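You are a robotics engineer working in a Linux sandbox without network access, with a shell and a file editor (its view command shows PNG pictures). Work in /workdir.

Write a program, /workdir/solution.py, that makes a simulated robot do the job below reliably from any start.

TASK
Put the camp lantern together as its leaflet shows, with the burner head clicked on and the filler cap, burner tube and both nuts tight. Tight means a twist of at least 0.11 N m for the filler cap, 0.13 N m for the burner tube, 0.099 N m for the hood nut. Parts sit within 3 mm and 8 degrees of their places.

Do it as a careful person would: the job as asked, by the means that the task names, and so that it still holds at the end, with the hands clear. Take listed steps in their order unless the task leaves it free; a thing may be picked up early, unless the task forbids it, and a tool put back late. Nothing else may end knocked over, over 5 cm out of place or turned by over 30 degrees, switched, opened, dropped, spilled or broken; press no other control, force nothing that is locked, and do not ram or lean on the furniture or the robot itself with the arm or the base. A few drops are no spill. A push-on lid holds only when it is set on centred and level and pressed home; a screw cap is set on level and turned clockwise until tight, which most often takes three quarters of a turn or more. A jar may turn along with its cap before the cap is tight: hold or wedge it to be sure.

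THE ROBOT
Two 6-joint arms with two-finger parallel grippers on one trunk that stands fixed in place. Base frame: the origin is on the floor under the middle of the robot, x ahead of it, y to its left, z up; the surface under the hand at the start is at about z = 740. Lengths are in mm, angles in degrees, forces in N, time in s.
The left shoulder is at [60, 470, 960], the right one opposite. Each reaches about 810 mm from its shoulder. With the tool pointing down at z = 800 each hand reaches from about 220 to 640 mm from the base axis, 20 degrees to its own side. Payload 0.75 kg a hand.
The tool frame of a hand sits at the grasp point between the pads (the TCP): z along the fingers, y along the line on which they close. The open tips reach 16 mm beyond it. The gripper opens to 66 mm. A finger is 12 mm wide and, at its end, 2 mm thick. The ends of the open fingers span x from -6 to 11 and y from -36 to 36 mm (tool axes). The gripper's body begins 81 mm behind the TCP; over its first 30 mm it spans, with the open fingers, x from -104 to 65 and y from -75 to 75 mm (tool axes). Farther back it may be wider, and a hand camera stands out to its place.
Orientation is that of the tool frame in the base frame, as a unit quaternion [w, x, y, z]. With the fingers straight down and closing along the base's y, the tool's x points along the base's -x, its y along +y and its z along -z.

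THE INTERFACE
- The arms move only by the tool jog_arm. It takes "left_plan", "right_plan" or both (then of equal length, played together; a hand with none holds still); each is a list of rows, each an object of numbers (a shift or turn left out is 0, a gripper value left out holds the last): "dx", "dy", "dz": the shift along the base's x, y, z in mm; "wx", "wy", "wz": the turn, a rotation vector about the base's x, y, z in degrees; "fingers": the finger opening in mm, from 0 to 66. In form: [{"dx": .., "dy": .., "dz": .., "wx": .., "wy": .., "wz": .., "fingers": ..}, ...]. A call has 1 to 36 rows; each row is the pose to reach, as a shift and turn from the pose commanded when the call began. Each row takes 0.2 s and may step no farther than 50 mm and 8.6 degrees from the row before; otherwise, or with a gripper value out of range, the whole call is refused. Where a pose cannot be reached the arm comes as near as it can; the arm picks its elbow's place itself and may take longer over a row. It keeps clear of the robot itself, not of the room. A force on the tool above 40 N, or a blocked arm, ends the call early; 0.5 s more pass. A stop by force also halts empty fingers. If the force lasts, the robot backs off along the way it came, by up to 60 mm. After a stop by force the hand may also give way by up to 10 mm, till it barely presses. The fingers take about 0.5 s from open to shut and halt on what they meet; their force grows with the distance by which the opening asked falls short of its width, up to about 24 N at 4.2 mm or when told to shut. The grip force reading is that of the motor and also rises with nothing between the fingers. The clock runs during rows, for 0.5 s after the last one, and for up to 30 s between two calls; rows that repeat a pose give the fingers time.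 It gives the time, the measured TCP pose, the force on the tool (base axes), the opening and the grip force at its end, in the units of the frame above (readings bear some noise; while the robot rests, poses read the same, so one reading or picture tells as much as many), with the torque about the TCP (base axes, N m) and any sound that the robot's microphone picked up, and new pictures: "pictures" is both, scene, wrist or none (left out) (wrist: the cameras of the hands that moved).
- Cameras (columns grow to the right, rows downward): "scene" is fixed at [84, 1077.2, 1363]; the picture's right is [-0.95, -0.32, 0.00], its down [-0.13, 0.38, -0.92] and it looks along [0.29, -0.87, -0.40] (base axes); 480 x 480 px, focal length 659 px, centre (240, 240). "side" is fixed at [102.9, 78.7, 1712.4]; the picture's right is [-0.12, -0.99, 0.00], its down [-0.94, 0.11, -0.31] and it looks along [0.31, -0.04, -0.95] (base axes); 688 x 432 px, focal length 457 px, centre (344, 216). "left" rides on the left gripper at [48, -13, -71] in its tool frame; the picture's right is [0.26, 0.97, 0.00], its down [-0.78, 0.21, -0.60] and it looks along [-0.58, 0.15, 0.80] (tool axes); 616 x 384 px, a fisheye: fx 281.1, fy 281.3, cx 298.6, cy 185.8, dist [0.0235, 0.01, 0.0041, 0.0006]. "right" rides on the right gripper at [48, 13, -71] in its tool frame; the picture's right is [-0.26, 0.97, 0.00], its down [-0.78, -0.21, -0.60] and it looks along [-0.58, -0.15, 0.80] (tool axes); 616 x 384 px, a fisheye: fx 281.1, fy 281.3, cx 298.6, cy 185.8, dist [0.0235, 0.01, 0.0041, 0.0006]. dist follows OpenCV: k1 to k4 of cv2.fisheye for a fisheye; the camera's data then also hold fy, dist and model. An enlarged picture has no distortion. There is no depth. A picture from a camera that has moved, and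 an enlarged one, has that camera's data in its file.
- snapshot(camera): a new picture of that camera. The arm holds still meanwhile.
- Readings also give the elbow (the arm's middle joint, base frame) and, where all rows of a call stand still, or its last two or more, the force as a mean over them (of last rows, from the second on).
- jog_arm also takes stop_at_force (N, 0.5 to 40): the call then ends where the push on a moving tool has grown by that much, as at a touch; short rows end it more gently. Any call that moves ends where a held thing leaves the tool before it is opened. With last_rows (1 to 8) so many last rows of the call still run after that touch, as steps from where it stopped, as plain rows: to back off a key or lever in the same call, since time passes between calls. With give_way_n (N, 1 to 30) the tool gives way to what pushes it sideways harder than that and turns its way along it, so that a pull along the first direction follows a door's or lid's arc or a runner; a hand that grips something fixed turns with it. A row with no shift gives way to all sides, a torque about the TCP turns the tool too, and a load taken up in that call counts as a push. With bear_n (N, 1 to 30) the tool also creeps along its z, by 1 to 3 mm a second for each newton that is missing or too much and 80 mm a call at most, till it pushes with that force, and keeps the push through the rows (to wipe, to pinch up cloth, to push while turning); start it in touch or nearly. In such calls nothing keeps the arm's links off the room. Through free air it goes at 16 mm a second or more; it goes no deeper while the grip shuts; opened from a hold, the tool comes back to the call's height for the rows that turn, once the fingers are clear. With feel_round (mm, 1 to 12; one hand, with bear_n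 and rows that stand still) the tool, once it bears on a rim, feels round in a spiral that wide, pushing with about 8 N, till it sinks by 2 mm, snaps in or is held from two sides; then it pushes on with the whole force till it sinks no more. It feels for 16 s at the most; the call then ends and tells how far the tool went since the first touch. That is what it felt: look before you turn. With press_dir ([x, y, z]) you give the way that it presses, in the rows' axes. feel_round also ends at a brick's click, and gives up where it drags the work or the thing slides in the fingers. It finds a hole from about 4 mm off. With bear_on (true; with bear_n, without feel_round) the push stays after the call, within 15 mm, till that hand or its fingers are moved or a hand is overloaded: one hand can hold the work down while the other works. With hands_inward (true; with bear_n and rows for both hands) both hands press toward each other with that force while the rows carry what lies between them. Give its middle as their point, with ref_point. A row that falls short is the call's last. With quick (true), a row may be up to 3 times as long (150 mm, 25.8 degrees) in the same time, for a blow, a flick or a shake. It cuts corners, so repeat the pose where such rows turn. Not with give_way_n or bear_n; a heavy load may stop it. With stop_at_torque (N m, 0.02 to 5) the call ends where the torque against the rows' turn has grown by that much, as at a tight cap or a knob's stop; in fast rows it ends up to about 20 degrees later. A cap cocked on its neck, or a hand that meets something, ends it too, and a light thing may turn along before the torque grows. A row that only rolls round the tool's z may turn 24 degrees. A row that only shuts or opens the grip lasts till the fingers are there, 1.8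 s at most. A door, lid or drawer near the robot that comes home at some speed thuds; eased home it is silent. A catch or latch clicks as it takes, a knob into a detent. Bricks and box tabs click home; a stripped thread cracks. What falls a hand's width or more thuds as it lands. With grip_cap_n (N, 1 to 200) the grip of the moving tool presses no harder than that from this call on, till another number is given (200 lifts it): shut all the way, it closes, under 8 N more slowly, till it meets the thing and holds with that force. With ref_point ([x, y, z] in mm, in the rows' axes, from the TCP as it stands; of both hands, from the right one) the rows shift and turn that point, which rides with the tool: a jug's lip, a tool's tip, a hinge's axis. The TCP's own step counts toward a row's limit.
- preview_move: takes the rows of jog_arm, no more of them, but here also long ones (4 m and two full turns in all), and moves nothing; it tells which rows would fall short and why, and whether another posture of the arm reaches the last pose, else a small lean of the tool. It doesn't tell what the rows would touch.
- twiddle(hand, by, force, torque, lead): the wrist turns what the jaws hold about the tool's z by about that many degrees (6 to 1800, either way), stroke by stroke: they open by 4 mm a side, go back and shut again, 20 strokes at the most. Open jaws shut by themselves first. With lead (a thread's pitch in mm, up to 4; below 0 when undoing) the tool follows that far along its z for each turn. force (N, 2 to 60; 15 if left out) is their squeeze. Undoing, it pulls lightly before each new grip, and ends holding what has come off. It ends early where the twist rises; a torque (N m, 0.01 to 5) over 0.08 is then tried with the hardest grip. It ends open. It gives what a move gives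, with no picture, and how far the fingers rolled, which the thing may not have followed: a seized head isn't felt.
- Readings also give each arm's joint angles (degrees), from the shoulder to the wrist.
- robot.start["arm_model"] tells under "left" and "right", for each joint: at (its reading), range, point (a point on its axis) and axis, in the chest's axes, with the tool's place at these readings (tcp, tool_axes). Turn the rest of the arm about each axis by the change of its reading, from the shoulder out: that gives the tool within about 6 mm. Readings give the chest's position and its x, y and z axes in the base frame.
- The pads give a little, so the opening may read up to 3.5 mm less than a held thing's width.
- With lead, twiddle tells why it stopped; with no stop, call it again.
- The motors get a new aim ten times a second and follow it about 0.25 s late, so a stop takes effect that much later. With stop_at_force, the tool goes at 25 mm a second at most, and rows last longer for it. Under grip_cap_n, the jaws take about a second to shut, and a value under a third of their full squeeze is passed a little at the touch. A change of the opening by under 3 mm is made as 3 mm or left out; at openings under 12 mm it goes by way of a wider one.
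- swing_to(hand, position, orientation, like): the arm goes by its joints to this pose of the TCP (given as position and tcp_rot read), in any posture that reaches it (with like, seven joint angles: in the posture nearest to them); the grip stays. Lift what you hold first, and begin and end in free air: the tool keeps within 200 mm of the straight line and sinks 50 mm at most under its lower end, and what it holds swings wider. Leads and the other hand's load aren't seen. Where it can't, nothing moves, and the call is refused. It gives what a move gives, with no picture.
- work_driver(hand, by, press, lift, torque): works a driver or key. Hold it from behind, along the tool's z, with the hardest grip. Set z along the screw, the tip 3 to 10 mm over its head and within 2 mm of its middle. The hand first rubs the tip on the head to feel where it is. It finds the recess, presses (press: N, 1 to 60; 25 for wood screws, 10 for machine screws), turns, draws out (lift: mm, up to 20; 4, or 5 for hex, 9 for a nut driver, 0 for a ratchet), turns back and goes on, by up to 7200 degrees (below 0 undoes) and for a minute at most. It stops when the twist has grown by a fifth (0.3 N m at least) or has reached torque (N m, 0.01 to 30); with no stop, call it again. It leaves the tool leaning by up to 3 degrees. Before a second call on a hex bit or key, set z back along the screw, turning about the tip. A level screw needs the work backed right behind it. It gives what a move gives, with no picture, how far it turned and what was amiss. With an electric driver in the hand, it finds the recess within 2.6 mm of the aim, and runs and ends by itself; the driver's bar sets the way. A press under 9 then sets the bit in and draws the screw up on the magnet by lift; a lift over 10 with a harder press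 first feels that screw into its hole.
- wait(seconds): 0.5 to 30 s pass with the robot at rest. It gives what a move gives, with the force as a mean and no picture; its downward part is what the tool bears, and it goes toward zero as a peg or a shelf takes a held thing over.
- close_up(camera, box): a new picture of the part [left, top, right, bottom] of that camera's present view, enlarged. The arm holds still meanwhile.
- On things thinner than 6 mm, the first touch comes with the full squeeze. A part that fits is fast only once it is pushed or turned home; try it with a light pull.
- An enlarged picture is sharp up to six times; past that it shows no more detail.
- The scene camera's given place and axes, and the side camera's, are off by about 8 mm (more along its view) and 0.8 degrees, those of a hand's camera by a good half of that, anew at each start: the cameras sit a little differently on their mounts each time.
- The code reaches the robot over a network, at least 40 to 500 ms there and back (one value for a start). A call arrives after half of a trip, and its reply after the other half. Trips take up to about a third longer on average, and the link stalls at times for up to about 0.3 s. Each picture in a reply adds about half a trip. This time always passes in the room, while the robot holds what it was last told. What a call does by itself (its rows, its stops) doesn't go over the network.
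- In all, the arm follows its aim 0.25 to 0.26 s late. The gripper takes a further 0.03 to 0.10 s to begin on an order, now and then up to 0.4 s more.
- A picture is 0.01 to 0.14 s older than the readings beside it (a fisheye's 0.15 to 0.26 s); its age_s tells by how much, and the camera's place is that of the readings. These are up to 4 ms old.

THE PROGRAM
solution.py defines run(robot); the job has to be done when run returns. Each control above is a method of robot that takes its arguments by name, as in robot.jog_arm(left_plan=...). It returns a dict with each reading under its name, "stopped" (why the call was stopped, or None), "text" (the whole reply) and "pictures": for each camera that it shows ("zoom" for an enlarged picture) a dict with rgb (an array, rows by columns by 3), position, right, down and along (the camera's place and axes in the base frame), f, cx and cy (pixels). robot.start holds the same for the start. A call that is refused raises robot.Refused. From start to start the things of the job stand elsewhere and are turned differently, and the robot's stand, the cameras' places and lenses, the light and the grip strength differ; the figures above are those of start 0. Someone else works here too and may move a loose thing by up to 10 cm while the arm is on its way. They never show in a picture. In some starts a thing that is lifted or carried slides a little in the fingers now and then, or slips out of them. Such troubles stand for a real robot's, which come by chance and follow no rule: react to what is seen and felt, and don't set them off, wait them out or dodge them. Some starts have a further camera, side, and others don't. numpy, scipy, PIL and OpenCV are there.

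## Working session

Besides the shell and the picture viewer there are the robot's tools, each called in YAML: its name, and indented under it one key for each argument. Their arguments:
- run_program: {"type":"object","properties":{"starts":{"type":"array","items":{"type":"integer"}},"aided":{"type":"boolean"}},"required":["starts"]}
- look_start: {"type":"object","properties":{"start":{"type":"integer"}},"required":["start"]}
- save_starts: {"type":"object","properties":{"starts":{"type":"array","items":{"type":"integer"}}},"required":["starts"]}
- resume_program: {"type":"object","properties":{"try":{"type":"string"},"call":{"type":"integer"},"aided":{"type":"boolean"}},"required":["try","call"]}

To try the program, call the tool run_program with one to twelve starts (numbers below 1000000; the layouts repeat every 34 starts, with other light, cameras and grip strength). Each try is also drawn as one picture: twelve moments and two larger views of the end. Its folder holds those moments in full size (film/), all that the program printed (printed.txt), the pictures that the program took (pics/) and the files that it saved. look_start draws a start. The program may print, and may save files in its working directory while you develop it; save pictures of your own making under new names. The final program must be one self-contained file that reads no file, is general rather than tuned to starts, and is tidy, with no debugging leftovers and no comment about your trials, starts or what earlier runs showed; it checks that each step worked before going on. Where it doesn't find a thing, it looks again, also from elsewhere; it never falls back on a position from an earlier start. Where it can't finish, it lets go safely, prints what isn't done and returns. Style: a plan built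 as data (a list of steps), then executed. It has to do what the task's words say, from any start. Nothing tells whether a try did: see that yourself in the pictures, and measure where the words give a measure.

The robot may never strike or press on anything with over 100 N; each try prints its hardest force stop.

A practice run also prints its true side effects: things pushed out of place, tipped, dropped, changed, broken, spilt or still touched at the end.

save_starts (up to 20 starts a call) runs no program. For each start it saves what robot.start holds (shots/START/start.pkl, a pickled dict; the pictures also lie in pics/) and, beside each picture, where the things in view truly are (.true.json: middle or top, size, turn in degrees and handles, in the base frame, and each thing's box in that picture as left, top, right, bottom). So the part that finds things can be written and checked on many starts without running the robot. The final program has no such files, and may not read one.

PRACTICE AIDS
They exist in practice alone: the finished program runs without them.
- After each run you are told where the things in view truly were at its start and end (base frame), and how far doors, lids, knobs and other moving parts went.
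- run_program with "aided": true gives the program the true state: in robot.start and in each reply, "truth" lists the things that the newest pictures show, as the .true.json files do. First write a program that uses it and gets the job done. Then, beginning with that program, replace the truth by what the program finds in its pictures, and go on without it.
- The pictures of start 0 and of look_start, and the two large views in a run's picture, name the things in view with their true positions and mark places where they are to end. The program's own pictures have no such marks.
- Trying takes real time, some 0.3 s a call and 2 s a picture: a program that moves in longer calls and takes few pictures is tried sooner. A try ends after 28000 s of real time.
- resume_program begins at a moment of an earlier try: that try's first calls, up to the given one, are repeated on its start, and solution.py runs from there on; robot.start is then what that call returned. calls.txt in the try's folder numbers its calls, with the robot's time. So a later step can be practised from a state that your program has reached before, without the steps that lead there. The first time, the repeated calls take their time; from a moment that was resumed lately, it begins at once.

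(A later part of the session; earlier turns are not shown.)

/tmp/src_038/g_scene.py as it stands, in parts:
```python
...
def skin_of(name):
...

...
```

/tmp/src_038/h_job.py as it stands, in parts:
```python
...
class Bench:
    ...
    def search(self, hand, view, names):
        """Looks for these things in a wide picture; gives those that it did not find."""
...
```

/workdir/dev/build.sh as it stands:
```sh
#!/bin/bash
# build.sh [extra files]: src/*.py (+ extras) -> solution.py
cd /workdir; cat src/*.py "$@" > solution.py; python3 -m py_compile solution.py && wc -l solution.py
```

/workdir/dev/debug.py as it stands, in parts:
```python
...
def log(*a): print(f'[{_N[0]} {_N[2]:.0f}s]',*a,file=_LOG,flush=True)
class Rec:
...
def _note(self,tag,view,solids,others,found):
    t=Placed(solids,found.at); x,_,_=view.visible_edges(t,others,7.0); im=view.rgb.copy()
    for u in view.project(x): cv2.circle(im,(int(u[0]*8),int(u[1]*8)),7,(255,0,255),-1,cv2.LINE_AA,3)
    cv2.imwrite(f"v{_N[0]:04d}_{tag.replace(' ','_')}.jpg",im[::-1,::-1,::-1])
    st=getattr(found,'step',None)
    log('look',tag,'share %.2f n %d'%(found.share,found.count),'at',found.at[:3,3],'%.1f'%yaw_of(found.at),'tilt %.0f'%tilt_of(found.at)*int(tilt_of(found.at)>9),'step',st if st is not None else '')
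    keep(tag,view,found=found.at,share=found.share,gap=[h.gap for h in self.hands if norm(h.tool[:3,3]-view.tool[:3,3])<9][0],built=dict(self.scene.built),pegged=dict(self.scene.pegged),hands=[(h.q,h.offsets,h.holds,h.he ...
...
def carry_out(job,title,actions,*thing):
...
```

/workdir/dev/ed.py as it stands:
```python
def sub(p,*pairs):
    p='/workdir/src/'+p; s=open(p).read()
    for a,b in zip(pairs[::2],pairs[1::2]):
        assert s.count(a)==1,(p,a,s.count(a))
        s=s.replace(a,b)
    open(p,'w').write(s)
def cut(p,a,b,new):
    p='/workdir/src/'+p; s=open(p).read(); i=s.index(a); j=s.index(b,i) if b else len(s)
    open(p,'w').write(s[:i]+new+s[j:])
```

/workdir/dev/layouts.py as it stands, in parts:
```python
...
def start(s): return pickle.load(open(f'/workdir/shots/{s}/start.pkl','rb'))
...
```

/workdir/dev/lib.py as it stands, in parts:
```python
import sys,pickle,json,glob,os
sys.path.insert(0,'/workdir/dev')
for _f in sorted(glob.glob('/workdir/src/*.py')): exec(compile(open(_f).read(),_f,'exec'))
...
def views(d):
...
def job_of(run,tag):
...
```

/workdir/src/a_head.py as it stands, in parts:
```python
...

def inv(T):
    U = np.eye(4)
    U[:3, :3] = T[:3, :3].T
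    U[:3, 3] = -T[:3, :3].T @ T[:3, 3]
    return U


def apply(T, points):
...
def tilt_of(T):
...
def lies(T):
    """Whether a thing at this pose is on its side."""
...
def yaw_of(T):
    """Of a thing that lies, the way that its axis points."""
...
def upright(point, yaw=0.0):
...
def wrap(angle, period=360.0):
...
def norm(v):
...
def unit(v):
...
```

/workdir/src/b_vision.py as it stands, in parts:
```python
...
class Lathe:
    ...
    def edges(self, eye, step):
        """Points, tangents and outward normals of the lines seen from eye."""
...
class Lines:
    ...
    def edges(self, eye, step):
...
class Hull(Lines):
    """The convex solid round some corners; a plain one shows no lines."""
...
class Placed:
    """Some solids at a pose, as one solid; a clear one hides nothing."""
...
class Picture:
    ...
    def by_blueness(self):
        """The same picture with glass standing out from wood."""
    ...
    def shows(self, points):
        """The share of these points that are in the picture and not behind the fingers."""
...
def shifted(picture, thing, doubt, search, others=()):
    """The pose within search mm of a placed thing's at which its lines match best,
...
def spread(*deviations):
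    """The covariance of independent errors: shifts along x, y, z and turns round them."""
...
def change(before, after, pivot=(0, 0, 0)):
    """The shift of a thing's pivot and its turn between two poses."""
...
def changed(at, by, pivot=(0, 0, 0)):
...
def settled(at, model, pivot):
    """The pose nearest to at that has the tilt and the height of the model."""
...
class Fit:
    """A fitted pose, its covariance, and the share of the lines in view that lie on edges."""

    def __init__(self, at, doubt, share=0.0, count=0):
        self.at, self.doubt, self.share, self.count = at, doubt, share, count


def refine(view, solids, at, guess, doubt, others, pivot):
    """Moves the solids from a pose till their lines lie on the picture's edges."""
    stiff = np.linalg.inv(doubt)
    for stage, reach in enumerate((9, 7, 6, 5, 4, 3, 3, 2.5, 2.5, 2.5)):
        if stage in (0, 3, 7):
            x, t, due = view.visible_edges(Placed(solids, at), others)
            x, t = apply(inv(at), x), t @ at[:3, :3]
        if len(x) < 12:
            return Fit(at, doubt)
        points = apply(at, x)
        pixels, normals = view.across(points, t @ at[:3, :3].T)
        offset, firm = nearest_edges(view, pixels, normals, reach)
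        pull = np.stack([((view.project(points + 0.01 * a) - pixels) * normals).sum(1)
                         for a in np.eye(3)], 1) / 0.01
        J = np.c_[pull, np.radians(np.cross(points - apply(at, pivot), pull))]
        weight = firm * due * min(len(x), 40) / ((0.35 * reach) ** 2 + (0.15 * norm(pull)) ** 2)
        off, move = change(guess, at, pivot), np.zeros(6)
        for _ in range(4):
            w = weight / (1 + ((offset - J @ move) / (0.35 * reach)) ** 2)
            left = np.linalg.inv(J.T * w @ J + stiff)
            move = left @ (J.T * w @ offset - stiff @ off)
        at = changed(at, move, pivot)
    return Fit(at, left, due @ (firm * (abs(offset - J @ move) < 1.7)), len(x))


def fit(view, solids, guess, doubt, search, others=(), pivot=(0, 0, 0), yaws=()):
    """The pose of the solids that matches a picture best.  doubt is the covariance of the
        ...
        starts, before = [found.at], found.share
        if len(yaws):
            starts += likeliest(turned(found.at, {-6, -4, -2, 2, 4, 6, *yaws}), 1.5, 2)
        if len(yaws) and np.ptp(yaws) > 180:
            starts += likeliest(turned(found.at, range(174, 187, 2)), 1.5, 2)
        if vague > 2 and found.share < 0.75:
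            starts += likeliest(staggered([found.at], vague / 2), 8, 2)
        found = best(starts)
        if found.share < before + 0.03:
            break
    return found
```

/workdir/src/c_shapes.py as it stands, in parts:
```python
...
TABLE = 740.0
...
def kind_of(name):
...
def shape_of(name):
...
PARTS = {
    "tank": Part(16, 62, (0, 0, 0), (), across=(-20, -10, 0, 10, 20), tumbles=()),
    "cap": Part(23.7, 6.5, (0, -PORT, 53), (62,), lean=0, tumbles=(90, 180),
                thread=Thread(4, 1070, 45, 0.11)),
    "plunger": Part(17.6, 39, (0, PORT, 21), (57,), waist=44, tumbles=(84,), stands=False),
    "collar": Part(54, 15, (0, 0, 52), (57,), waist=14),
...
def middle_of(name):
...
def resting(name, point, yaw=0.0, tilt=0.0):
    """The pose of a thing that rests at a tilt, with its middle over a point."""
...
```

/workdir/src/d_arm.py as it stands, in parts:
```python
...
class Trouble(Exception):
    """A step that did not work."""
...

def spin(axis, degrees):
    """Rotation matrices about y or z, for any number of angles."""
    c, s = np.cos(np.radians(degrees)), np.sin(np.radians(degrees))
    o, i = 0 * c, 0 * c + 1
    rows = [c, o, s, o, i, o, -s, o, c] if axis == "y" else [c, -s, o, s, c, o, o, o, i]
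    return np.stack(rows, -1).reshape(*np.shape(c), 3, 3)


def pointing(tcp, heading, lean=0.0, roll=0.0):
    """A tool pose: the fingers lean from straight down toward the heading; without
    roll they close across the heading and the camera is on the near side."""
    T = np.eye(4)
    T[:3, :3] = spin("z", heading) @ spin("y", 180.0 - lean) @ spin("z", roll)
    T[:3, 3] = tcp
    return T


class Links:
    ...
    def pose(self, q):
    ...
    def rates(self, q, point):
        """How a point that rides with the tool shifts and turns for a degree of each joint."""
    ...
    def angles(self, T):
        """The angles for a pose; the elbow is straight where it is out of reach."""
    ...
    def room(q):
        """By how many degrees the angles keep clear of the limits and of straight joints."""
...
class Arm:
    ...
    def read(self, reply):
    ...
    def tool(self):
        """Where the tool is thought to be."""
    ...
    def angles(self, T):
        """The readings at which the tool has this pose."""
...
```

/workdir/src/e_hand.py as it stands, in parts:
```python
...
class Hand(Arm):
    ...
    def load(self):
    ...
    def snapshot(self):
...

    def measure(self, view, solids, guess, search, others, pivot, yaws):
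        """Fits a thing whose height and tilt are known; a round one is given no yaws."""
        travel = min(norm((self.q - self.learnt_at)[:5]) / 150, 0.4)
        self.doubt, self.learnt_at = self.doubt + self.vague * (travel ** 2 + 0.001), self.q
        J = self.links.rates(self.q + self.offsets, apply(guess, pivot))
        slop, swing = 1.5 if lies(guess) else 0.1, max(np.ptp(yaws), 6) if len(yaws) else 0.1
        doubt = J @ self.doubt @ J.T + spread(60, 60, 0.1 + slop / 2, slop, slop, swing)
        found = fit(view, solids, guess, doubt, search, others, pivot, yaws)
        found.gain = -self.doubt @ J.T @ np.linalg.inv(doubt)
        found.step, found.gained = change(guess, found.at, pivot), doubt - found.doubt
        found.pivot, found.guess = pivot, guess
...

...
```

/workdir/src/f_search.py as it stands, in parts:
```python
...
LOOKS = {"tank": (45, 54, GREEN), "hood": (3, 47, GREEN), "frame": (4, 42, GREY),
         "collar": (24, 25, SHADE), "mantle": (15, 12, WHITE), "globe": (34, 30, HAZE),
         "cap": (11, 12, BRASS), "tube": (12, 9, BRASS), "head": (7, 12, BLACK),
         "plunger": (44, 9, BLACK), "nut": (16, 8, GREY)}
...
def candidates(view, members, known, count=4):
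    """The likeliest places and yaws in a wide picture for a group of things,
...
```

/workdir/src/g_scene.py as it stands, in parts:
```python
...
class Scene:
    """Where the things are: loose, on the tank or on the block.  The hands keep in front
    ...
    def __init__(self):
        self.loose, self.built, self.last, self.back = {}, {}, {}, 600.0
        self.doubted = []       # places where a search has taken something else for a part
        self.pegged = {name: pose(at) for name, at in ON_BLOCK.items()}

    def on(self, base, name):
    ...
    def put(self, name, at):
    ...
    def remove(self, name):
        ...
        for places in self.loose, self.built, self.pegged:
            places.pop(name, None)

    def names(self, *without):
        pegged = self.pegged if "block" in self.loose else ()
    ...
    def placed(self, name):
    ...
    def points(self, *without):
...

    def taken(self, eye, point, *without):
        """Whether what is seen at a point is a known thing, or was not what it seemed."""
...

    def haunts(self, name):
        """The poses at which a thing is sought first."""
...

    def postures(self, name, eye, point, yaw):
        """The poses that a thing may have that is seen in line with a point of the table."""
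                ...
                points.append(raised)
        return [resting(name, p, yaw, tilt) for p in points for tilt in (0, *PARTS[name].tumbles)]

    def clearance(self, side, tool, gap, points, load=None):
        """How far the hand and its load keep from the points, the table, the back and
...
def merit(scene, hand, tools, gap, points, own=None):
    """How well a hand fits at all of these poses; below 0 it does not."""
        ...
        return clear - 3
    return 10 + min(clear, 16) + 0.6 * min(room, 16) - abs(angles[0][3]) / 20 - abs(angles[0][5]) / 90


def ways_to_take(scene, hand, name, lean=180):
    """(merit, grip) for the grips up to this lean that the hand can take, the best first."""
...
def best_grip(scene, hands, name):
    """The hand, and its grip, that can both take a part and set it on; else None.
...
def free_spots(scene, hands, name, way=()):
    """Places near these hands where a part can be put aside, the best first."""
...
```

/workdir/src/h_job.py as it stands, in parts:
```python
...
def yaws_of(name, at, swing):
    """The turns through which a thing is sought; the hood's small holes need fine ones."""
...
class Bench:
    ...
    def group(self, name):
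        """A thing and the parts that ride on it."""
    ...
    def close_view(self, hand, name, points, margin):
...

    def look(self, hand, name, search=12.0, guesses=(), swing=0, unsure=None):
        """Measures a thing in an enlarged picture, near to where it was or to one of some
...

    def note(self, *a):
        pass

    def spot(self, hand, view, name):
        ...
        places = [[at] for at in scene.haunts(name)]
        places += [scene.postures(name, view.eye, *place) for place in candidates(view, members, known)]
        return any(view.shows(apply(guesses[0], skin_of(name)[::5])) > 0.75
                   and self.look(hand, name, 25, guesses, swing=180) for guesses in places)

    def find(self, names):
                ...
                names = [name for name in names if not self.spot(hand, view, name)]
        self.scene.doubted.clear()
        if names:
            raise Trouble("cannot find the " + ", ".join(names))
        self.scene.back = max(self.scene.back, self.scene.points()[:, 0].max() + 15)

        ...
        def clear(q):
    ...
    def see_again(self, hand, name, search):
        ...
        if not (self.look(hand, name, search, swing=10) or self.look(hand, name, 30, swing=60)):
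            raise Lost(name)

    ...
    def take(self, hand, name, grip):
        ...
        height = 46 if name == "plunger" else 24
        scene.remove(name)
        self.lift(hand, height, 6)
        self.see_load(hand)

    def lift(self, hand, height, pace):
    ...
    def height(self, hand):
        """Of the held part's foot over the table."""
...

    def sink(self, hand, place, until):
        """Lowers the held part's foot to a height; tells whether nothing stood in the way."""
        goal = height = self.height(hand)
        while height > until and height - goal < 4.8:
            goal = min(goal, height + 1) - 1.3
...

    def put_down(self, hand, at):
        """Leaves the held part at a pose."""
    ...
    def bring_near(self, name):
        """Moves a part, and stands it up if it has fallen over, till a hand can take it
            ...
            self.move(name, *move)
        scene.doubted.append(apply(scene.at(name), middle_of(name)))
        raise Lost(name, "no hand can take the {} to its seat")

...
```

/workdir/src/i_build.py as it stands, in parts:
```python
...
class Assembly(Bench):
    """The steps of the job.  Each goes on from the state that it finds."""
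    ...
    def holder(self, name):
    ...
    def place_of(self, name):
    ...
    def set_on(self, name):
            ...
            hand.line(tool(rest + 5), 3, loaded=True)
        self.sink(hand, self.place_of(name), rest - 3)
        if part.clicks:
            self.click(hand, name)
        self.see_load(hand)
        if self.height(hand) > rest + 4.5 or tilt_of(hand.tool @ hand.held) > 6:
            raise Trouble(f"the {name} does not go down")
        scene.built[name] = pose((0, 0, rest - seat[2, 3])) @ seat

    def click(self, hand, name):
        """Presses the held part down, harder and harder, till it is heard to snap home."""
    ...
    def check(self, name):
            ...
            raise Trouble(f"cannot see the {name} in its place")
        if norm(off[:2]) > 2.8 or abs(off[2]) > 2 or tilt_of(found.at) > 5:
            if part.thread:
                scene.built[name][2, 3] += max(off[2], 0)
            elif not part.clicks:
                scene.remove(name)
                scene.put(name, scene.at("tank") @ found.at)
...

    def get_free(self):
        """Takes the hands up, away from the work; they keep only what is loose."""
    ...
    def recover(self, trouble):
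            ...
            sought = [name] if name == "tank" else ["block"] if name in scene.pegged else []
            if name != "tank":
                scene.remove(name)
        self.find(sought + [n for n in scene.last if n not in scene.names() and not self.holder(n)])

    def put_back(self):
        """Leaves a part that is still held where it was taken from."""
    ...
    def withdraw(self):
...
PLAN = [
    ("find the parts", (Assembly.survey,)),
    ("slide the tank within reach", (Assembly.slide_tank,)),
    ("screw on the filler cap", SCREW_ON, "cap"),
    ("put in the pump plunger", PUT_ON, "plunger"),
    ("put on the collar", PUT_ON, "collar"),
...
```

```bash
cd /workdir; for d in runs/03[5-8]* runs/041*; do awk -v d=${d#runs/} '/\] take /{t=$0} /=====/{s=$0} /TROUBLE.*left the tool/{getline n; sub(/.*take /,"",t); sub(/^[^]]*\] */,"",n); print d, t, "=>", n}' $d/out.txt; done | sed 's/  */ /g; s/\[ /[/g; s/ \]/]/g; s/\.[0-9]*//g' | cut -c1-150; ls -d runs/03[5-8]* runs/041* | wc -l; cat dev/e3.py | head -50
```

```text
036_start23 tube left lean 0 at [487 108] => left None gap 26 at [319 63 854]
036_start23 tube left lean 0 at [487 108] => left None gap 27 at [331 66 842]
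037_start107 collar left lean 0 at [404 284] => left collar gap 0 at [417 278 903]
038_start111 frame right lean 10 at [451 -102] => right frame gap 0 at [472 -98 787]
038_start115 hood right lean 30 at [611 -163] => right hood gap 0 at [619 -153 843]
041_start140 collar left lean 20 at [650 251] => left collar gap 0 at [513 128 905]
041_start147 globe right lean 10 at [517 -216] => right globe gap 28 at [505 -225 915]
041_start148 frame right lean 20 at [549 -107] => right frame gap 0 at [430 -7 906]
44
from lib import *
import collections,time
from multiprocessing import Pool
NM={'pump plunger':'plunger','slotted collar':'collar','lantern frame':'frame','hard mantle':'mantle','glass globe':'globe','lantern hood':'hood','filler cap':'cap','burner tube':'tube','burner head':'head','hood nut':'nut 1','lantern tank':'tank','drilled parts block':'block'}
def truepose(t):
    n=NM[t['name']]; c=np.array(t['centre'],float); tilt=t.get('tilt') or 0
    return n,pose(c)@pose(turn=(0,0,t.get('yaw') or 0))@pose(turn=(0,tilt,0))@pose(-middle_of(n))
def one(s):
    out=[]
    for k,v in enumerate([v for v in views(f'039_start{s}') if v.tag=='wide']):
        T=[(*truepose(t),t) for t in v.truth if t['name'] in NM]
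        for i,(n,at,t) in enumerate(T):
            c=np.array(t['centre'],float)
            if n in('tank','block') or c[2]<700 or c[2]>786: continue
            if v.shows(apply(at,skin_of(n)[::5]))<.9: continue
            known=[apply(a,skin_of(m)) for j,(m,a,_) in enumerate(T) if j!=i and m!='block' and a[2,3]>700]
            known.append(apply(v.loose['tank'],skin_of('tank')))
            h=LOOKS[kind_of(n)][0]
            if (t.get('tilt') or 0)<20: c=apply(at,(0,0,h))
            if norm((v.project(c)-v.centre)/v.f)>1.0 or n=='frame' and t['tilt']>20: continue
            p=c+(v.eye-c)*(740+h-c[2])/(v.eye[2]-c[2])
            C=list(candidates(v,{n:np.zeros(3)},known,8))
            d=[norm(q[0][:2]-p[:2]) for q in C]
            r=next((j for j,x in enumerate(d) if x<28),9)
            out.append((s,k,n,t.get('tilt') or 0,r,C[r][2] if r<9 else 0,d[r] if r<9 else 0,norm(c-v.eye),[q[2] for j,q in enumerate(C) if j!=r][:1],tuple(c)))
    return out
if __name__=='__main__':
    R=sum(Pool(2).map(one,range(122,130)),[])
    pickle.dump(R,open('/tmp/e3.pkl','wb'))
    for n in sorted({r[2] for r in R}):
        for ly in (0,1):
            X=[r for r in R if r[2]==n and (45<r[3]<135)==ly]
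            if X: print(n,'lying' if ly else 'up',len(X),'ranks',np.bincount([r[4] for r in X],minlength=10),'score',np.percentile([r[5] for r in X],[10,50,90]),'off',np.percentile([r[6] for r in X],[50,90]),'false',np.percentile([(r[8]+[0])[0] for r in X],[50,90]))
    B=collections.defaultdict(list)
    for r in R: B[(r[0],r[2],r[3],tuple(np.round(np.array(r[9])/15)))].append(r[4])
    for k,v in B.items():
        if sum(x<4 for x in v)<2: print(k[:3],np.array(k[3])*15,v)
```

```bash
cd /workdir; cat > /tmp/ed2.py <<'EOF'
import sys; sys.path.insert(0,'/workdir/dev')
from ed import *
sub('b_vision.py','''    """A fitted pose, its covariance, and the share of the lines in view that lie on edges."""

    def __init__(self, at, doubt, share=0.0, count=0):
        self.at, self.doubt, self.share, self.count = at, doubt, share, count
''','''    """A fitted pose and its covariance; the share of the lines in view that lie on edges,
    the same for their worst direction, and the number of their points."""

    def __init__(self, at, doubt, share=0.0, worst=0.0, count=0):
        self.at, self.doubt, self.share, self.worst, self.count = at, doubt, share, worst, count
''','''    return Fit(at, left, due @ (firm * (abs(offset - J @ move) < 1.7)), len(x))
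''','''    matched = due * firm * (abs(offset - J @ move) < 1.7)
    shares = np.linalg.solve(normals.T * due @ normals + 0.02 * np.eye(2), normals.T * matched @ normals)
    return Fit(at, left, matched.sum(), np.linalg.eigvals(shares).real.min(), len(x))
''')
EOF
python3 /tmp/ed2.py; cat > dev/w1.py <<'EOF'
from lib import *
import re
from multiprocessing import Pool
def one(d):
    L=open(d+'/out.txt').read().split('\n');on=False;calls={}
    for i,l in enumerate(L):
        if ' wide ' in l: on=True
        elif ' look ' in l and on: calls[int(l[1:].split()[0])]='offsets' in L[i+1]
        elif re.search(r'\] (take|====|TROUBLE|END|alight)',l): on=False
    out=[]
    for v in views(d):
        if v.tag in PARTS and v.tag!='tank' and v.call in calls and v.share>.45:
            n=v.tag;w=v.by_blueness() if n=='globe' else v
            f=refine(w,shape_of(n),v.found,v.found,spread(.3,.3,.3,.1,.1,.1),[],middle_of(n))
            out.append((d[-3:],v.call,n,v.share,f.share,f.worst,f.count,tilt_of(v.found),calls[v.call],v.found[:3,3].astype(int)))
    return out
if __name__=='__main__':
    R=sum(Pool(2).map(one,sorted(glob.glob('/workdir/runs/04[01]*'))),[])
    pickle.dump(R,open('/tmp/w1.pkl','wb'))
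    up=[r for r in R if r[7]<20 and r[8] and r[1]<70]
    for n in {r[2] for r in up}: print('survey',n,np.sort([r[5] for r in up if r[2]==n])[:5])
    for r in R:
        if r[8] and (r[7]>20 or r[1]>=70) or r[3]>.57 and not r[8]: print(*r[:3],'%.2f %.2f w%.2f n%d t%d'%r[3:8],'ACC'*r[8],r[9])
EOF
cd dev; python3 w1.py
```

```text
survey mantle [0.61 0.64 0.66 0.67 0.67]
survey frame [0.65 0.68 0.69 0.7  0.7 ]
survey hood [0.71 0.71 0.72 0.75 0.75]
survey globe [0.45 0.47 0.5  0.52 0.57]
survey collar [0.7  0.72 0.73 0.73 0.74]
130 81 frame 0.74 0.74 w0.65 n841 t0 ACC [440  -2 740]
130 208 mantle 0.86 0.86 w0.79 n108 t88 ACC [670 278 752]
130 278 plunger 0.74 0.74 w0.64 n283 t83 ACC [447 180 743]
130 356 nut 1 0.86 0.83 w0.79 n187 t0  [528 271 767]
130 360 nut 1 0.69 0.34 w0.25 n161 t91 ACC [664 283 747]
130 436 head 0.63 0.63 w0.46 n55 t0 ACC [394 240 736]
130 644 head 0.65 0.67 w0.51 n57 t2 ACC [376 257 725]
130 798 head 0.59 0.24 w0.15 n87 t0  [521 190 739]
130 824 head 0.60 0.61 w0.44 n57 t1 ACC [385 260 743]
130 1154 head 0.65 0.66 w0.50 n57 t0 ACC [379 252 744]
131 35 collar 0.65 0.65 w0.05 n499 t89 ACC [496 154 766]
131 149 nut 1 0.75 0.74 w0.63 n199 t90 ACC [460 229 773]
131 225 nut 1 0.66 0.67 w0.64 n135 t4 ACC [783 -48 776]
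132 134 collar 0.86 0.86 w0.79 n634 t0 ACC [548 117 740]
132 163 collar 0.85 0.86 w0.81 n733 t0  [545 130 739]
132 165 collar 0.85 0.85 w0.80 n746 t0  [546 130 739]
132 178 collar 0.92 0.91 w0.85 n211 t0 ACC [550 139 741]
132 248 head 0.78 0.78 w0.70 n255 t0 ACC [453  72 741]
132 344 tube 0.73 0.73 w0.69 n112 t88 ACC [735 245 755]
132 392 globe 0.65 0.65 w0.60 n146 t90 ACC [ 335 -190  771]
133 249 tube 0.58 0.35 w0.07 n176 t89  [328  51 748]
133 264 tube 0.74 0.74 w0.70 n251 t89 ACC [405 131 776]
134 86 globe 0.77 0.77 w0.71 n520 t0 ACC [ 426 -148  739]
134 175 mantle 0.90 0.88 w0.82 n149 t89 ACC [498  48 751]
134 317 nut 1 0.92 0.85 w0.80 n159 t0  [554 264 765]
134 345 nut 1 0.60 0.53 w0.39 n230 t179  [480 203 788]
134 360 nut 1 0.60 0.56 w0.35 n126 t86  [ 611 -428  747]
134 367 nut 1 0.82 0.83 w0.77 n138 t89 ACC [441 256 745]
134 391 nut 1 0.87 0.45 w0.38 n173 t1 ACC [562 278 748]
134 407 nut 1 0.81 0.81 w0.77 n136 t90 ACC [438 255 741]
134 423 nut 1 0.67 0.44 w0.29 n179 t88 ACC [435 254 745]
134 463 cap 0.75 0.75 w0.68 n240 t179 ACC [492 100 752]
134 543 tube 0.66 0.33 w0.29 n118 t89 ACC [336 101 748]
135 154 head 0.82 0.82 w0.76 n245 t0 ACC [495  77 740]
135 236 tube 0.85 0.85 w0.78 n126 t89 ACC [396 143 747]
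135 379 plunger 0.77 0.76 w0.71 n190 t84 ACC [560   7 738]
135 450 cap 0.84 0.83 w0.77 n277 t0 ACC [498 134 766]
136 124 cap 0.85 0.85 w0.80 n259 t179 ACC [398 120 779]
136 140 cap 0.79 0.79 w0.73 n266 t179 ACC [396 120 780]
136 158 cap 0.79 0.79 w0.73 n146 t179 ACC [395 119 783]
136 295 plunger 0.64 0.63 w0.51 n329 t83 ACC [383 134 770]
136 362 collar 0.85 0.85 w0.79 n505 t0 ACC [613 211 740]
136 383 collar 0.82 0.82 w0.77 n522 t0 ACC [646 274 740]
136 460 mantle 0.63 0.62 w0.45 n109 t89 ACC [721 113 754]
137 138 head 0.82 0.82 w0.77 n249 t0 ACC [506 141 740]
137 243 tube 0.62 0.62 w0.55 n310 t0 ACC [397 130 766]
137 311 collar 0.84 0.84 w0.80 n547 t0 ACC [594 189 738]
138 84 frame 0.85 0.85 w0.76 n1029 t0 ACC [420 -26 741]
140 386 collar 0.59 0.26 w0.22 n528 t4  [576 174 734]
140 468 collar 0.58 0.54 w0.25 n330 t90  [528 436 765]
140 481 collar 0.68 0.67 w0.34 n161 t90 ACC [307 -59 763]
140 502 collar 0.83 0.83 w0.01 n201 t90 ACC [439 251 765]
140 535 collar 0.78 0.78 w0.11 n320 t88 ACC [768 -34 771]
140 596 collar 0.81 0.81 w0.38 n395 t96  [763 -55 761]
140 598 collar 0.58 0.38 w0.32 n469 t90  [559 162 764]
140 600 collar 0.60 0.38 w0.32 n403 t90  [560 162 763]
140 611 collar 0.62 0.61 w0.39 n470 t87 ACC [738 -16 766]
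140 622 collar 0.61 0.37 w0.27 n395 t95 ACC [568 149 747]
141 894 head 0.76 0.76 w0.68 n258 t0 ACC [357 109 767]
143 62 globe 0.72 0.72 w0.68 n350 t89 ACC [721 -73 768]
143 923 globe 0.50 0.51 w0.46 n469 t0 ACC [ 511 -299  737]
144 890 globe 0.66 0.66 w0.62 n325 t0 ACC [532 -26 739]
146 21 hood 0.83 0.23 w0.20 n415 t0  [628  37 740]
146 70 frame 0.77 0.77 w0.69 n1060 t0 ACC [ 503 -118  741]
146 78 globe 0.67 0.67 w0.63 n494 t0 ACC [ 495 -228  739]
146 87 collar 0.87 0.88 w0.81 n416 t0 ACC [716 283 739]
147 939 globe 0.66 0.66 w0.62 n509 t1 ACC [ 504 -209  736]
148 400 frame 0.82 0.83 w0.75 n300 t0 ACC [407 -62 742]
148 879 mantle 0.77 0.77 w0.71 n102 t0 ACC [689 108 741]
149 913 globe 0.63 0.63 w0.56 n411 t0 ACC [ 547 -234  737]
```

```bash
cd /workdir; cat > /tmp/ed3.py <<'EOF'
import sys; sys.path.insert(0,'/workdir/dev')
from ed import *
sub('b_vision.py','''        if found.share < before + 0.03:
            break
    return found
''','''        if found.share < before + 0.03:
            break
    return found


def fit_propped(view, solids, guesses, others, pivot, yaws):
    """The pose of solids that lean on something, in any direction, near upright guesses."""
    doubt = spread(30, 30, 10, 8, 8, 30 if len(yaws) else 0.1)
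    starts = [changed(at, (0, 0, tilt / 2, *(tilt * spin("z", heading)[:2, 0]), 0), pivot)
              for at in guesses for tilt in (14, 30) for heading in range(0, 360, 45)]
    starts.sort(key=lambda at: -shifted(view, Placed(solids, at), doubt, 25, others)[0])
    return max((fit(view, solids, at, doubt, 25, others, pivot, yaws) for at in starts[:3]),
               key=lambda f: f.share * (f.count >= 80)).at
''')
cut('d_arm.py','def spin(','def pointing(','')
sub('a_head.py','''def inv(T):
''','''def spin(axis, degrees):
    """The rotation matrix about y or z."""
    c, s = np.cos(np.radians(degrees)), np.sin(np.radians(degrees))
    return np.array([[c, 0, s], [0, 1, 0], [-s, 0, c]] if axis == "y"
                    else [[c, -s, 0], [s, c, 0], [0, 0, 1]])


def inv(T):
''')
cut('e_hand.py','    def measure(',None,'''    def measure(self, view, solids, guess, search, others, pivot, yaws, propped=False):
        """Fits a thing whose height and tilt are known, unless it is propped on something.
        A round one is given no yaws."""
        travel = min(norm((self.q - self.learnt_at)[:5]) / 150, 0.4)
        self.doubt, self.learnt_at = self.doubt + self.vague * (travel ** 2 + 0.001), self.q
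        J = self.links.rates(self.q + self.offsets, apply(guess, pivot))
        rise, tip = (8, 5) if propped else (0.85, 1.5) if lies(guess) else (0.15, 0.1)
        swing = max(np.ptp(yaws), 6) if len(yaws) else 0.1
        doubt = J @ self.doubt @ J.T + spread(60, 60, rise, tip, tip, swing)
        found = fit(view, solids, guess, doubt, search, others, pivot, yaws)
        found.gain = -self.doubt @ J.T @ np.linalg.inv(doubt)
        found.step, found.gained = change(guess, found.at, pivot), doubt - found.doubt
        found.pivot, found.guess, found.propped = pivot, guess, propped
        return found

    def learn(self, found):
        """Takes a measurement into the joints' offsets; gives the thing's pose."""
        before = self.tool
        self.offsets = self.offsets + found.gain @ found.step
        self.doubt = self.doubt - found.gain @ found.gained @ found.gain.T
        at = self.tool @ inv(before) @ found.at
        return at if found.propped else settled(at, found.guess, found.pivot)
''')
sub('g_scene.py','''        self.doubted = []       # places where a search has taken something else for a part
''','''        self.propped = set()    # parts that have fallen and lean on something
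        self.doubted = []       # places where a search has taken something else for a part
''','''            places.pop(name, None)
''','''            places.pop(name, None)
        self.propped.discard(name)
''')
cut('g_scene.py','    def taken(','    def haunts(','''    def taken(self, eye, point, names):
        """Whether what is seen at a point is one of these things, or is not what it seems."""
        known = [(apply(self.at(name), middle_of(name)), max(LOOKS[kind_of(name)][1], 13))
                 for name in names] + [(place, 25) for place in self.doubted]
        return any(norm((middle - point)[:2]) < radius
                   or radius < 26 and norm(np.cross(middle - eye, unit(point - eye))) < 12
                   for middle, radius in known)

''')
sub('g_scene.py','''    def postures(self, name, eye, point, yaw):''','''    def postures(self, name, fallen, eye, point, yaw):''',
'''        return [resting(name, p, yaw, tilt) for p in points for tilt in (0, *PARTS[name].tumbles)]
''','''        tilts = (0, *PARTS[name].tumbles) if fallen else (0,)
        return [resting(name, p, yaw, tilt) for p in points for tilt in tilts]
''',
'''    return 10 + min(clear, 16) + 0.6 * min(room, 16) - abs(angles[0][3]) / 20 - abs(angles[0][5]) / 90
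''','''    return (10 + min(clear, 16) + 0.6 * min(room, 16) - 2 * max(3 - room, 0)
            - abs(angles[0][3]) / 20 - abs(angles[0][5]) / 90)
''')
cut('h_job.py','    def look(','    def note(','''    def sight(self, hand, name, poses, search, unsure=None):
        """An enlarged picture of a thing at any of some poses; its solids; what may hide it."""
        scene, names = self.scene, self.group(name)
        solids = [Placed(shape_of(n), scene.on(name, n), lines=n == name or n not in ("globe", unsure))
                  for n in names]
        skin = Placed(solids).skin()[::3]
        view = self.close_view(hand, name, np.vstack([apply(at, skin) for at in poses]), search + 3)
        return view, solids, [scene.placed(n) for n in scene.names(*names)] + hand.load()

    def look(self, hand, name, search=12.0, swing=0, unsure=None):
        """Measures a thing near to where it was; tells whether it is there."""
        scene, at = self.scene, self.scene.at(name)
        view, solids, hiders = self.sight(hand, name, [at], search, unsure)
        found = hand.measure(view, solids, at, search, hiders, middle_of(name),
                             yaws_of(name, at, swing), name in scene.propped)
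        self.note(name, view, solids, hiders, found)
        if found.count < 40 or found.share < (0.4 if self.faint(name) else 0.5):
            return False
        scene.put(name, hand.learn(found))
        return True

    def faint(self, name):
        """Whether a thing's lines show less clearly than most."""
        return name == "globe" or name in self.scene.pegged or name == "tank" and len(self.group(name)) > 4

    def identify(self, hand, name, guesses):
        """Measures a thing if it is near to one of some guessed poses; tells whether it is."""
        scene, middle, least = self.scene, middle_of(name), 0.48 if self.faint(name) else 0.6
        view, solids, hiders = self.sight(hand, name, guesses, 25)

        def measured(at, propped=False):
            return hand.measure(view, solids, at, 25, hiders, middle, yaws_of(name, at, 180), propped)

        def merit_of(found):
            return (min(found.share, found.worst + 0.15) * (found.count >= 80)
                    - tilt_of(found.guess) / 4000 - 0.1 * found.propped)

        found = max(map(measured, guesses), key=merit_of)
        standing = [at for at in guesses if tilt_of(at) < 45]
        if name in scene.last and standing and 0.25 < merit_of(found) < least + 0.12:
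            leaning = fit_propped(view, solids, standing, hiders, middle, yaws_of(name, standing[0], 180))
            if apply(leaning, skin_of(name))[:, 2].min() > TABLE - 15:
                found = max(found, measured(leaning, True), key=merit_of)
        self.note(name, view, solids, hiders, found)
        rivals = [n for n in scene.names("block", *self.group(name))
                  if name != "block" and (found.share < 0.8 or kind_of(n) == kind_of(name))]
        if merit_of(found) < least or scene.taken(view.eye, apply(found.at, middle), rivals):
            return False
        scene.put(name, hand.learn(found))
        scene.propped |= {name} if found.propped else set()
        return True

''')
sub('h_job.py','''        places += [scene.postures(name, view.eye, *place) for place in candidates(view, members, known)]
        return any(view.shows(apply(guesses[0], skin_of(name)[::5])) > 0.75
                   and self.look(hand, name, 25, guesses, swing=180) for guesses in places)
''','''        places += [scene.postures(name, self.tries > 0, view.eye, *place)
                   for place in candidates(view, members, known)]
        return any(view.shows(apply(guesses[0], skin_of(name)[::5])) > 0.75
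                   and self.identify(hand, name, guesses) for guesses in places)
''','''        self.scene.doubted.clear()
        if names:
            raise''','''        if names:
            self.scene.doubted.clear()
            raise''','''        scene.doubted.append(apply(scene.at(name), middle_of(name)))
        raise Lost''','''        raise Lost''',
'''        scene.remove(name)
        self.lift(hand, height, 6)
''','''        scene.remove(name)
        scene.doubted.clear()
        self.lift(hand, height, 6)
''',
'''    def sink(self, hand, place, until):
''','''    def sink(self, hand, place, until, lead=4.8):
''','''height - goal < 4.8:''','''height - goal < lead:''')
sub('i_build.py','''            if name != "tank":
                scene.remove(name)
''','''            if name != "tank":
                if self.tries > 1:
                    scene.doubted.append(apply(scene.at(name), middle_of(name)))
                scene.remove(name)
''','''        self.sink(hand, self.place_of(name), rest - 3)
        if part.clicks:
            self.click(hand, name)
''','''        self.sink(hand, self.place_of(name), rest - 3)
        if part.clicks:
            self.click(hand, name)
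        elif self.height(hand) > rest + 2.5:
            self.sink(hand, self.place_of(name), rest + 1, lead=9)
''','''        if norm(off[:2]) > 2.8 or abs(off[2]) > 2 or tilt_of(found.at) > 5:
            if part.thread:
                scene.built[name][2, 3] += max(off[2], 0)
            elif not part.clicks:
''','''        if norm(off[:2]) > 2.8 or abs(off[2]) > (3 if part.thread else 2) or tilt_of(found.at) > 5:
            if not part.thread and not part.clicks:
''')
EOF
python3 /tmp/ed3.py; dev/build.sh dev/debug.py; grep -n "spin(" src/*.py | grep -v 'spin("[yz]", [a-z0-9\[\]]*)' | head -20
cat > dev/w2.py <<'EOF'
from lib import *
import time
j=job_of('041_start140','collar');sc=j.scene;sc.propped=set();j.tries=1
sc.remove('collar')
V=views('041_start140');ims=[];lab=[]
for v in V:
    if v.tag=='collar' and v.call in (386,388,408,421,498,598,600,622,410,414,434,468,399):
        c=apply(v.found,middle_of('collar'));p=c+(v.eye-c)*(740+24-c[2])/(v.eye[2]-c[2]);p[2]=740
        G=[g for g in sc.postures('collar',False,v.eye,p,0)];H=[sc.placed(n) for n in sc.names()]
        t=time.time();at=fit_propped(v,shape_of('collar'),G,H,middle_of('collar'),())
        f=refine(v,shape_of('collar'),at,at,spread(1,1,1,1,1,1),H,middle_of('collar'))
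        print(v.call,len(G),'%.2f -> %.2f w%.2f n%d tilt %.0f'%(v.share,f.share,f.worst,f.count,tilt_of(f.at)),apply(f.at,middle_of('collar')),'%.1fs'%(time.time()-t))
        if v.call in(386,408):
            sc.put('collar',f.at);print([len(ways_to_take(sc,h,'collar')) for h in j.hands],best_grip(sc,j.hands,'collar') is not None);sc.remove('collar')
EOF
cd dev; python3 w2.py
```

```text
2150 solution.py
src/a_head.py:30:def spin(axis, degrees):
src/b_vision.py:389:    starts = [changed(at, (0, 0, tilt / 2, *(tilt * spin("z", heading)[:2, 0]), 0), pivot)
src/d_arm.py:21:    T[:3, :3] = spin("z", heading) @ spin("y", 180.0 - lean) @ spin("z", roll)
src/d_arm.py:39:        waist = spin("z", q[0])
src/d_arm.py:40:        upper = waist @ spin("y", q[1])
src/d_arm.py:41:        fore = upper @ spin("y", q[2]) @ spin("z", q[3])
src/d_arm.py:45:        T[:3, :3] = fore @ spin("y", q[4]) @ spin("z", q[5])
src/d_arm.py:66:        R = (spin("z", q[0]) @ spin("y", q[1] + q[2])).T @ T[:3, :3]
src/f_search.py:77:    scores = [np.mean([np.roll(score, np.rint(-spin("z", yaw) @ at / Chart.CELL)[:2].astype(int), (1, 0))
src/g_scene.py:257:        knobs = [self.distance(points, spin("z", yaw)[:2, 0] * -63) - 14 for yaw in yaws]
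src/g_scene.py:285:        port = spin("z", yaw)[:2, 1] * PORT
src/i_build.py:6:SEEK = [radius * spin("z", 360 * k / count)[:2, 0]
386 2 0.59 -> 0.89 w0.83 n600 tilt 16 [547.2  164.88 786.82] 1.3s
[226, 0] True
388 2 0.42 -> 0.89 w0.83 n600 tilt 16 [547.2  164.79 786.81] 1.6s
399 1 0.40 -> 0.32 w0.22 n348 tilt 27 [742.38 -66.   764.2 ] 1.3s
408 2 0.41 -> 0.91 w0.84 n720 tilt 16 [547.55 165.02 786.94] 2.5s
[228, 0] True
410 1 0.41 -> 0.38 w0.27 n530 tilt 14 [539.18 345.88 764.94] 2.3s
414 1 0.49 -> 0.35 w0.27 n539 tilt 14 [536.29 337.81 773.32] 1.7s
421 2 0.41 -> 0.22 w0.16 n243 tilt 29 [548.84 125.05 755.08] 1.7s
434 1 0.54 -> 0.40 w0.33 n324 tilt 32 [449.3  353.94 770.74] 1.3s
468 1 0.58 -> 0.41 w0.27 n272 tilt 13 [524.01 420.55 759.44] 1.4s
498 2 0.41 -> 0.91 w0.85 n714 tilt 16 [547.64 165.13 786.54] 2.2s
598 2 0.58 -> 0.90 w0.85 n567 tilt 17 [549.99 162.04 790.6 ] 1.9s
600 2 0.60 -> 0.89 w0.84 n491 tilt 17 [550.34 162.05 790.37] 1.5s
622 2 0.61 -> 0.86 w0.82 n556 tilt 16 [549.5  164.43 789.84] 1.0s
```

```bash
cd /workdir; cat > dev/t_drop.py <<'EOF'

# ---- dev: injected drops and their recovery
import zlib as _zl
_DROPPED={}
def grab(job,name):
    if not job.holder(name):
        hand,grip=job.bring_near(name); job.take(hand,name,grip)
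def drop_once(job,name):
    if name in _DROPPED: return
    rng=_RNG; sc=job.scene; hand=job.holder(name); _DROPPED[name]=sc.last[name]
    src=sc.last[name][:3,3]; pts=sc.points(); load=Hull(apply(hand.held,skin_of(name)),True)
    for k in range(400):
        t=rng.uniform(0.05,.55); p=src+t*(sc.at('tank')[:3,3]-src)+rng.normal(0,12+k/20,3); p[2]=src[2]+rng.uniform(60,140)
        ax=unit([*rng.normal(0,1,2),0]); ang=rng.uniform(3,{'globe':30,'mantle':30,'collar':25}.get(name,12))
        T=pose(p,ax*ang)@upright((0,0,0),yaw_of(hand.tool@hand.held))@inv(hand.held)
        if hand.links.room(hand.angles(T))>5 and sc.clearance(hand.side,T,hand.gap,pts,load)>15 and norm(p[:2]-sc.at('tank')[:2,3])>110: break
    job.travel(hand,T); hand.grip(min(hand.gap+14,66)); job.lift(hand,20,15); hand.grip(0)
    r=job.robot.snapshot(camera=hand.side)
    log('DROP',name,p,[(t['centre'],t.get('tilt')) for t in r.get('truth',[]) if kind_of(name) in t['name']])
    raise Trouble('injected drop')
def park(job,name):
    hand=job.holder(name); log('RECOVERED',name)
    job.put_down(hand,next((at for g,at in [(0,upright(_DROPPED[name][:3,3],y)) for y in sorted(range(-180,180,20),key=lambda y:abs(wrap(y-yaw_of(hand.tool@hand.held))))] if merit(job.scene,hand,[at@inv(hand.held)],66,job.scene.points())>0),None) if 0 else spot_for(job,hand,name))
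def spot_for(job,hand,name):
    sc=job.scene; sc.put(name,_DROPPED[name]); S=[_DROPPED[name][:3,3],*free_spots(sc,[hand],name)]; sc.remove(name); pts=sc.points()
    for p in S:
        v,y=max((merit(sc,hand,[pose((0,0,z))@upright(p,y)@inv(hand.held) for z in(0,35)],min(hand.gap+16,66),pts),y) for y in range(0,360,15))
        if v>12: return upright(p,y)
    return upright(p,y)
def run(robot):
    global _RNG
    _RNG=np.random.default_rng(_zl.crc32(np.asarray(robot.start['pictures']['left']['rgb']).tobytes()))
    robot=Rec(robot)
    try:
        job=Assembly(robot); sc=job.scene
        for step in PLAN[:2]: carry_out(job,*step)
        for name in _RNG.permutation(['collar','mantle','globe','frame','hood']):
            name=str(name)
            Scene.seat=lambda s,n:pose(PARTS[n].seat)
            if not carry_out(job,'drop '+name,(grab,drop_once,park),name):
                log('GAVE UP',name); job.get_free(); sc.last.pop(name,None)
                for h in job.hands:
                    if h.holds: h.grip(66); h.holds=None
            if _N[2]>1100: break
        job.withdraw()
    except Exception: log(_tb.format_exc()); print(_tb.format_exc()[-300:])
    finally: log('END')
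_print=print
def print(*a):
    if 'injected' not in str(a): _print(*a)
EOF
python3 - <<'EOF'
import re
p='/workdir/dev/t_drop.py';s=open(p).read()
s=re.sub(r"job.put_down\(hand,next.*\n","job.put_down(hand,spot_for(job,hand,name))\n",s);open(p,'w').write(s)
p='/workdir/dev/debug.py';s=open(p).read()
s=s.replace("'share %.2f n %d'%(found.share,found.count)","'share %.2f n %d'%(found.share,found.count)").replace("'step',st if st is not None else '')","'step',st if st is not None else '','w %.2f'%found.worst,'PROPPED'*getattr(found,'propped',0))");open(p,'w').write(s)
EOF
dev/build.sh dev/debug.py dev/t_drop.py
```

```text
2200 solution.py
```

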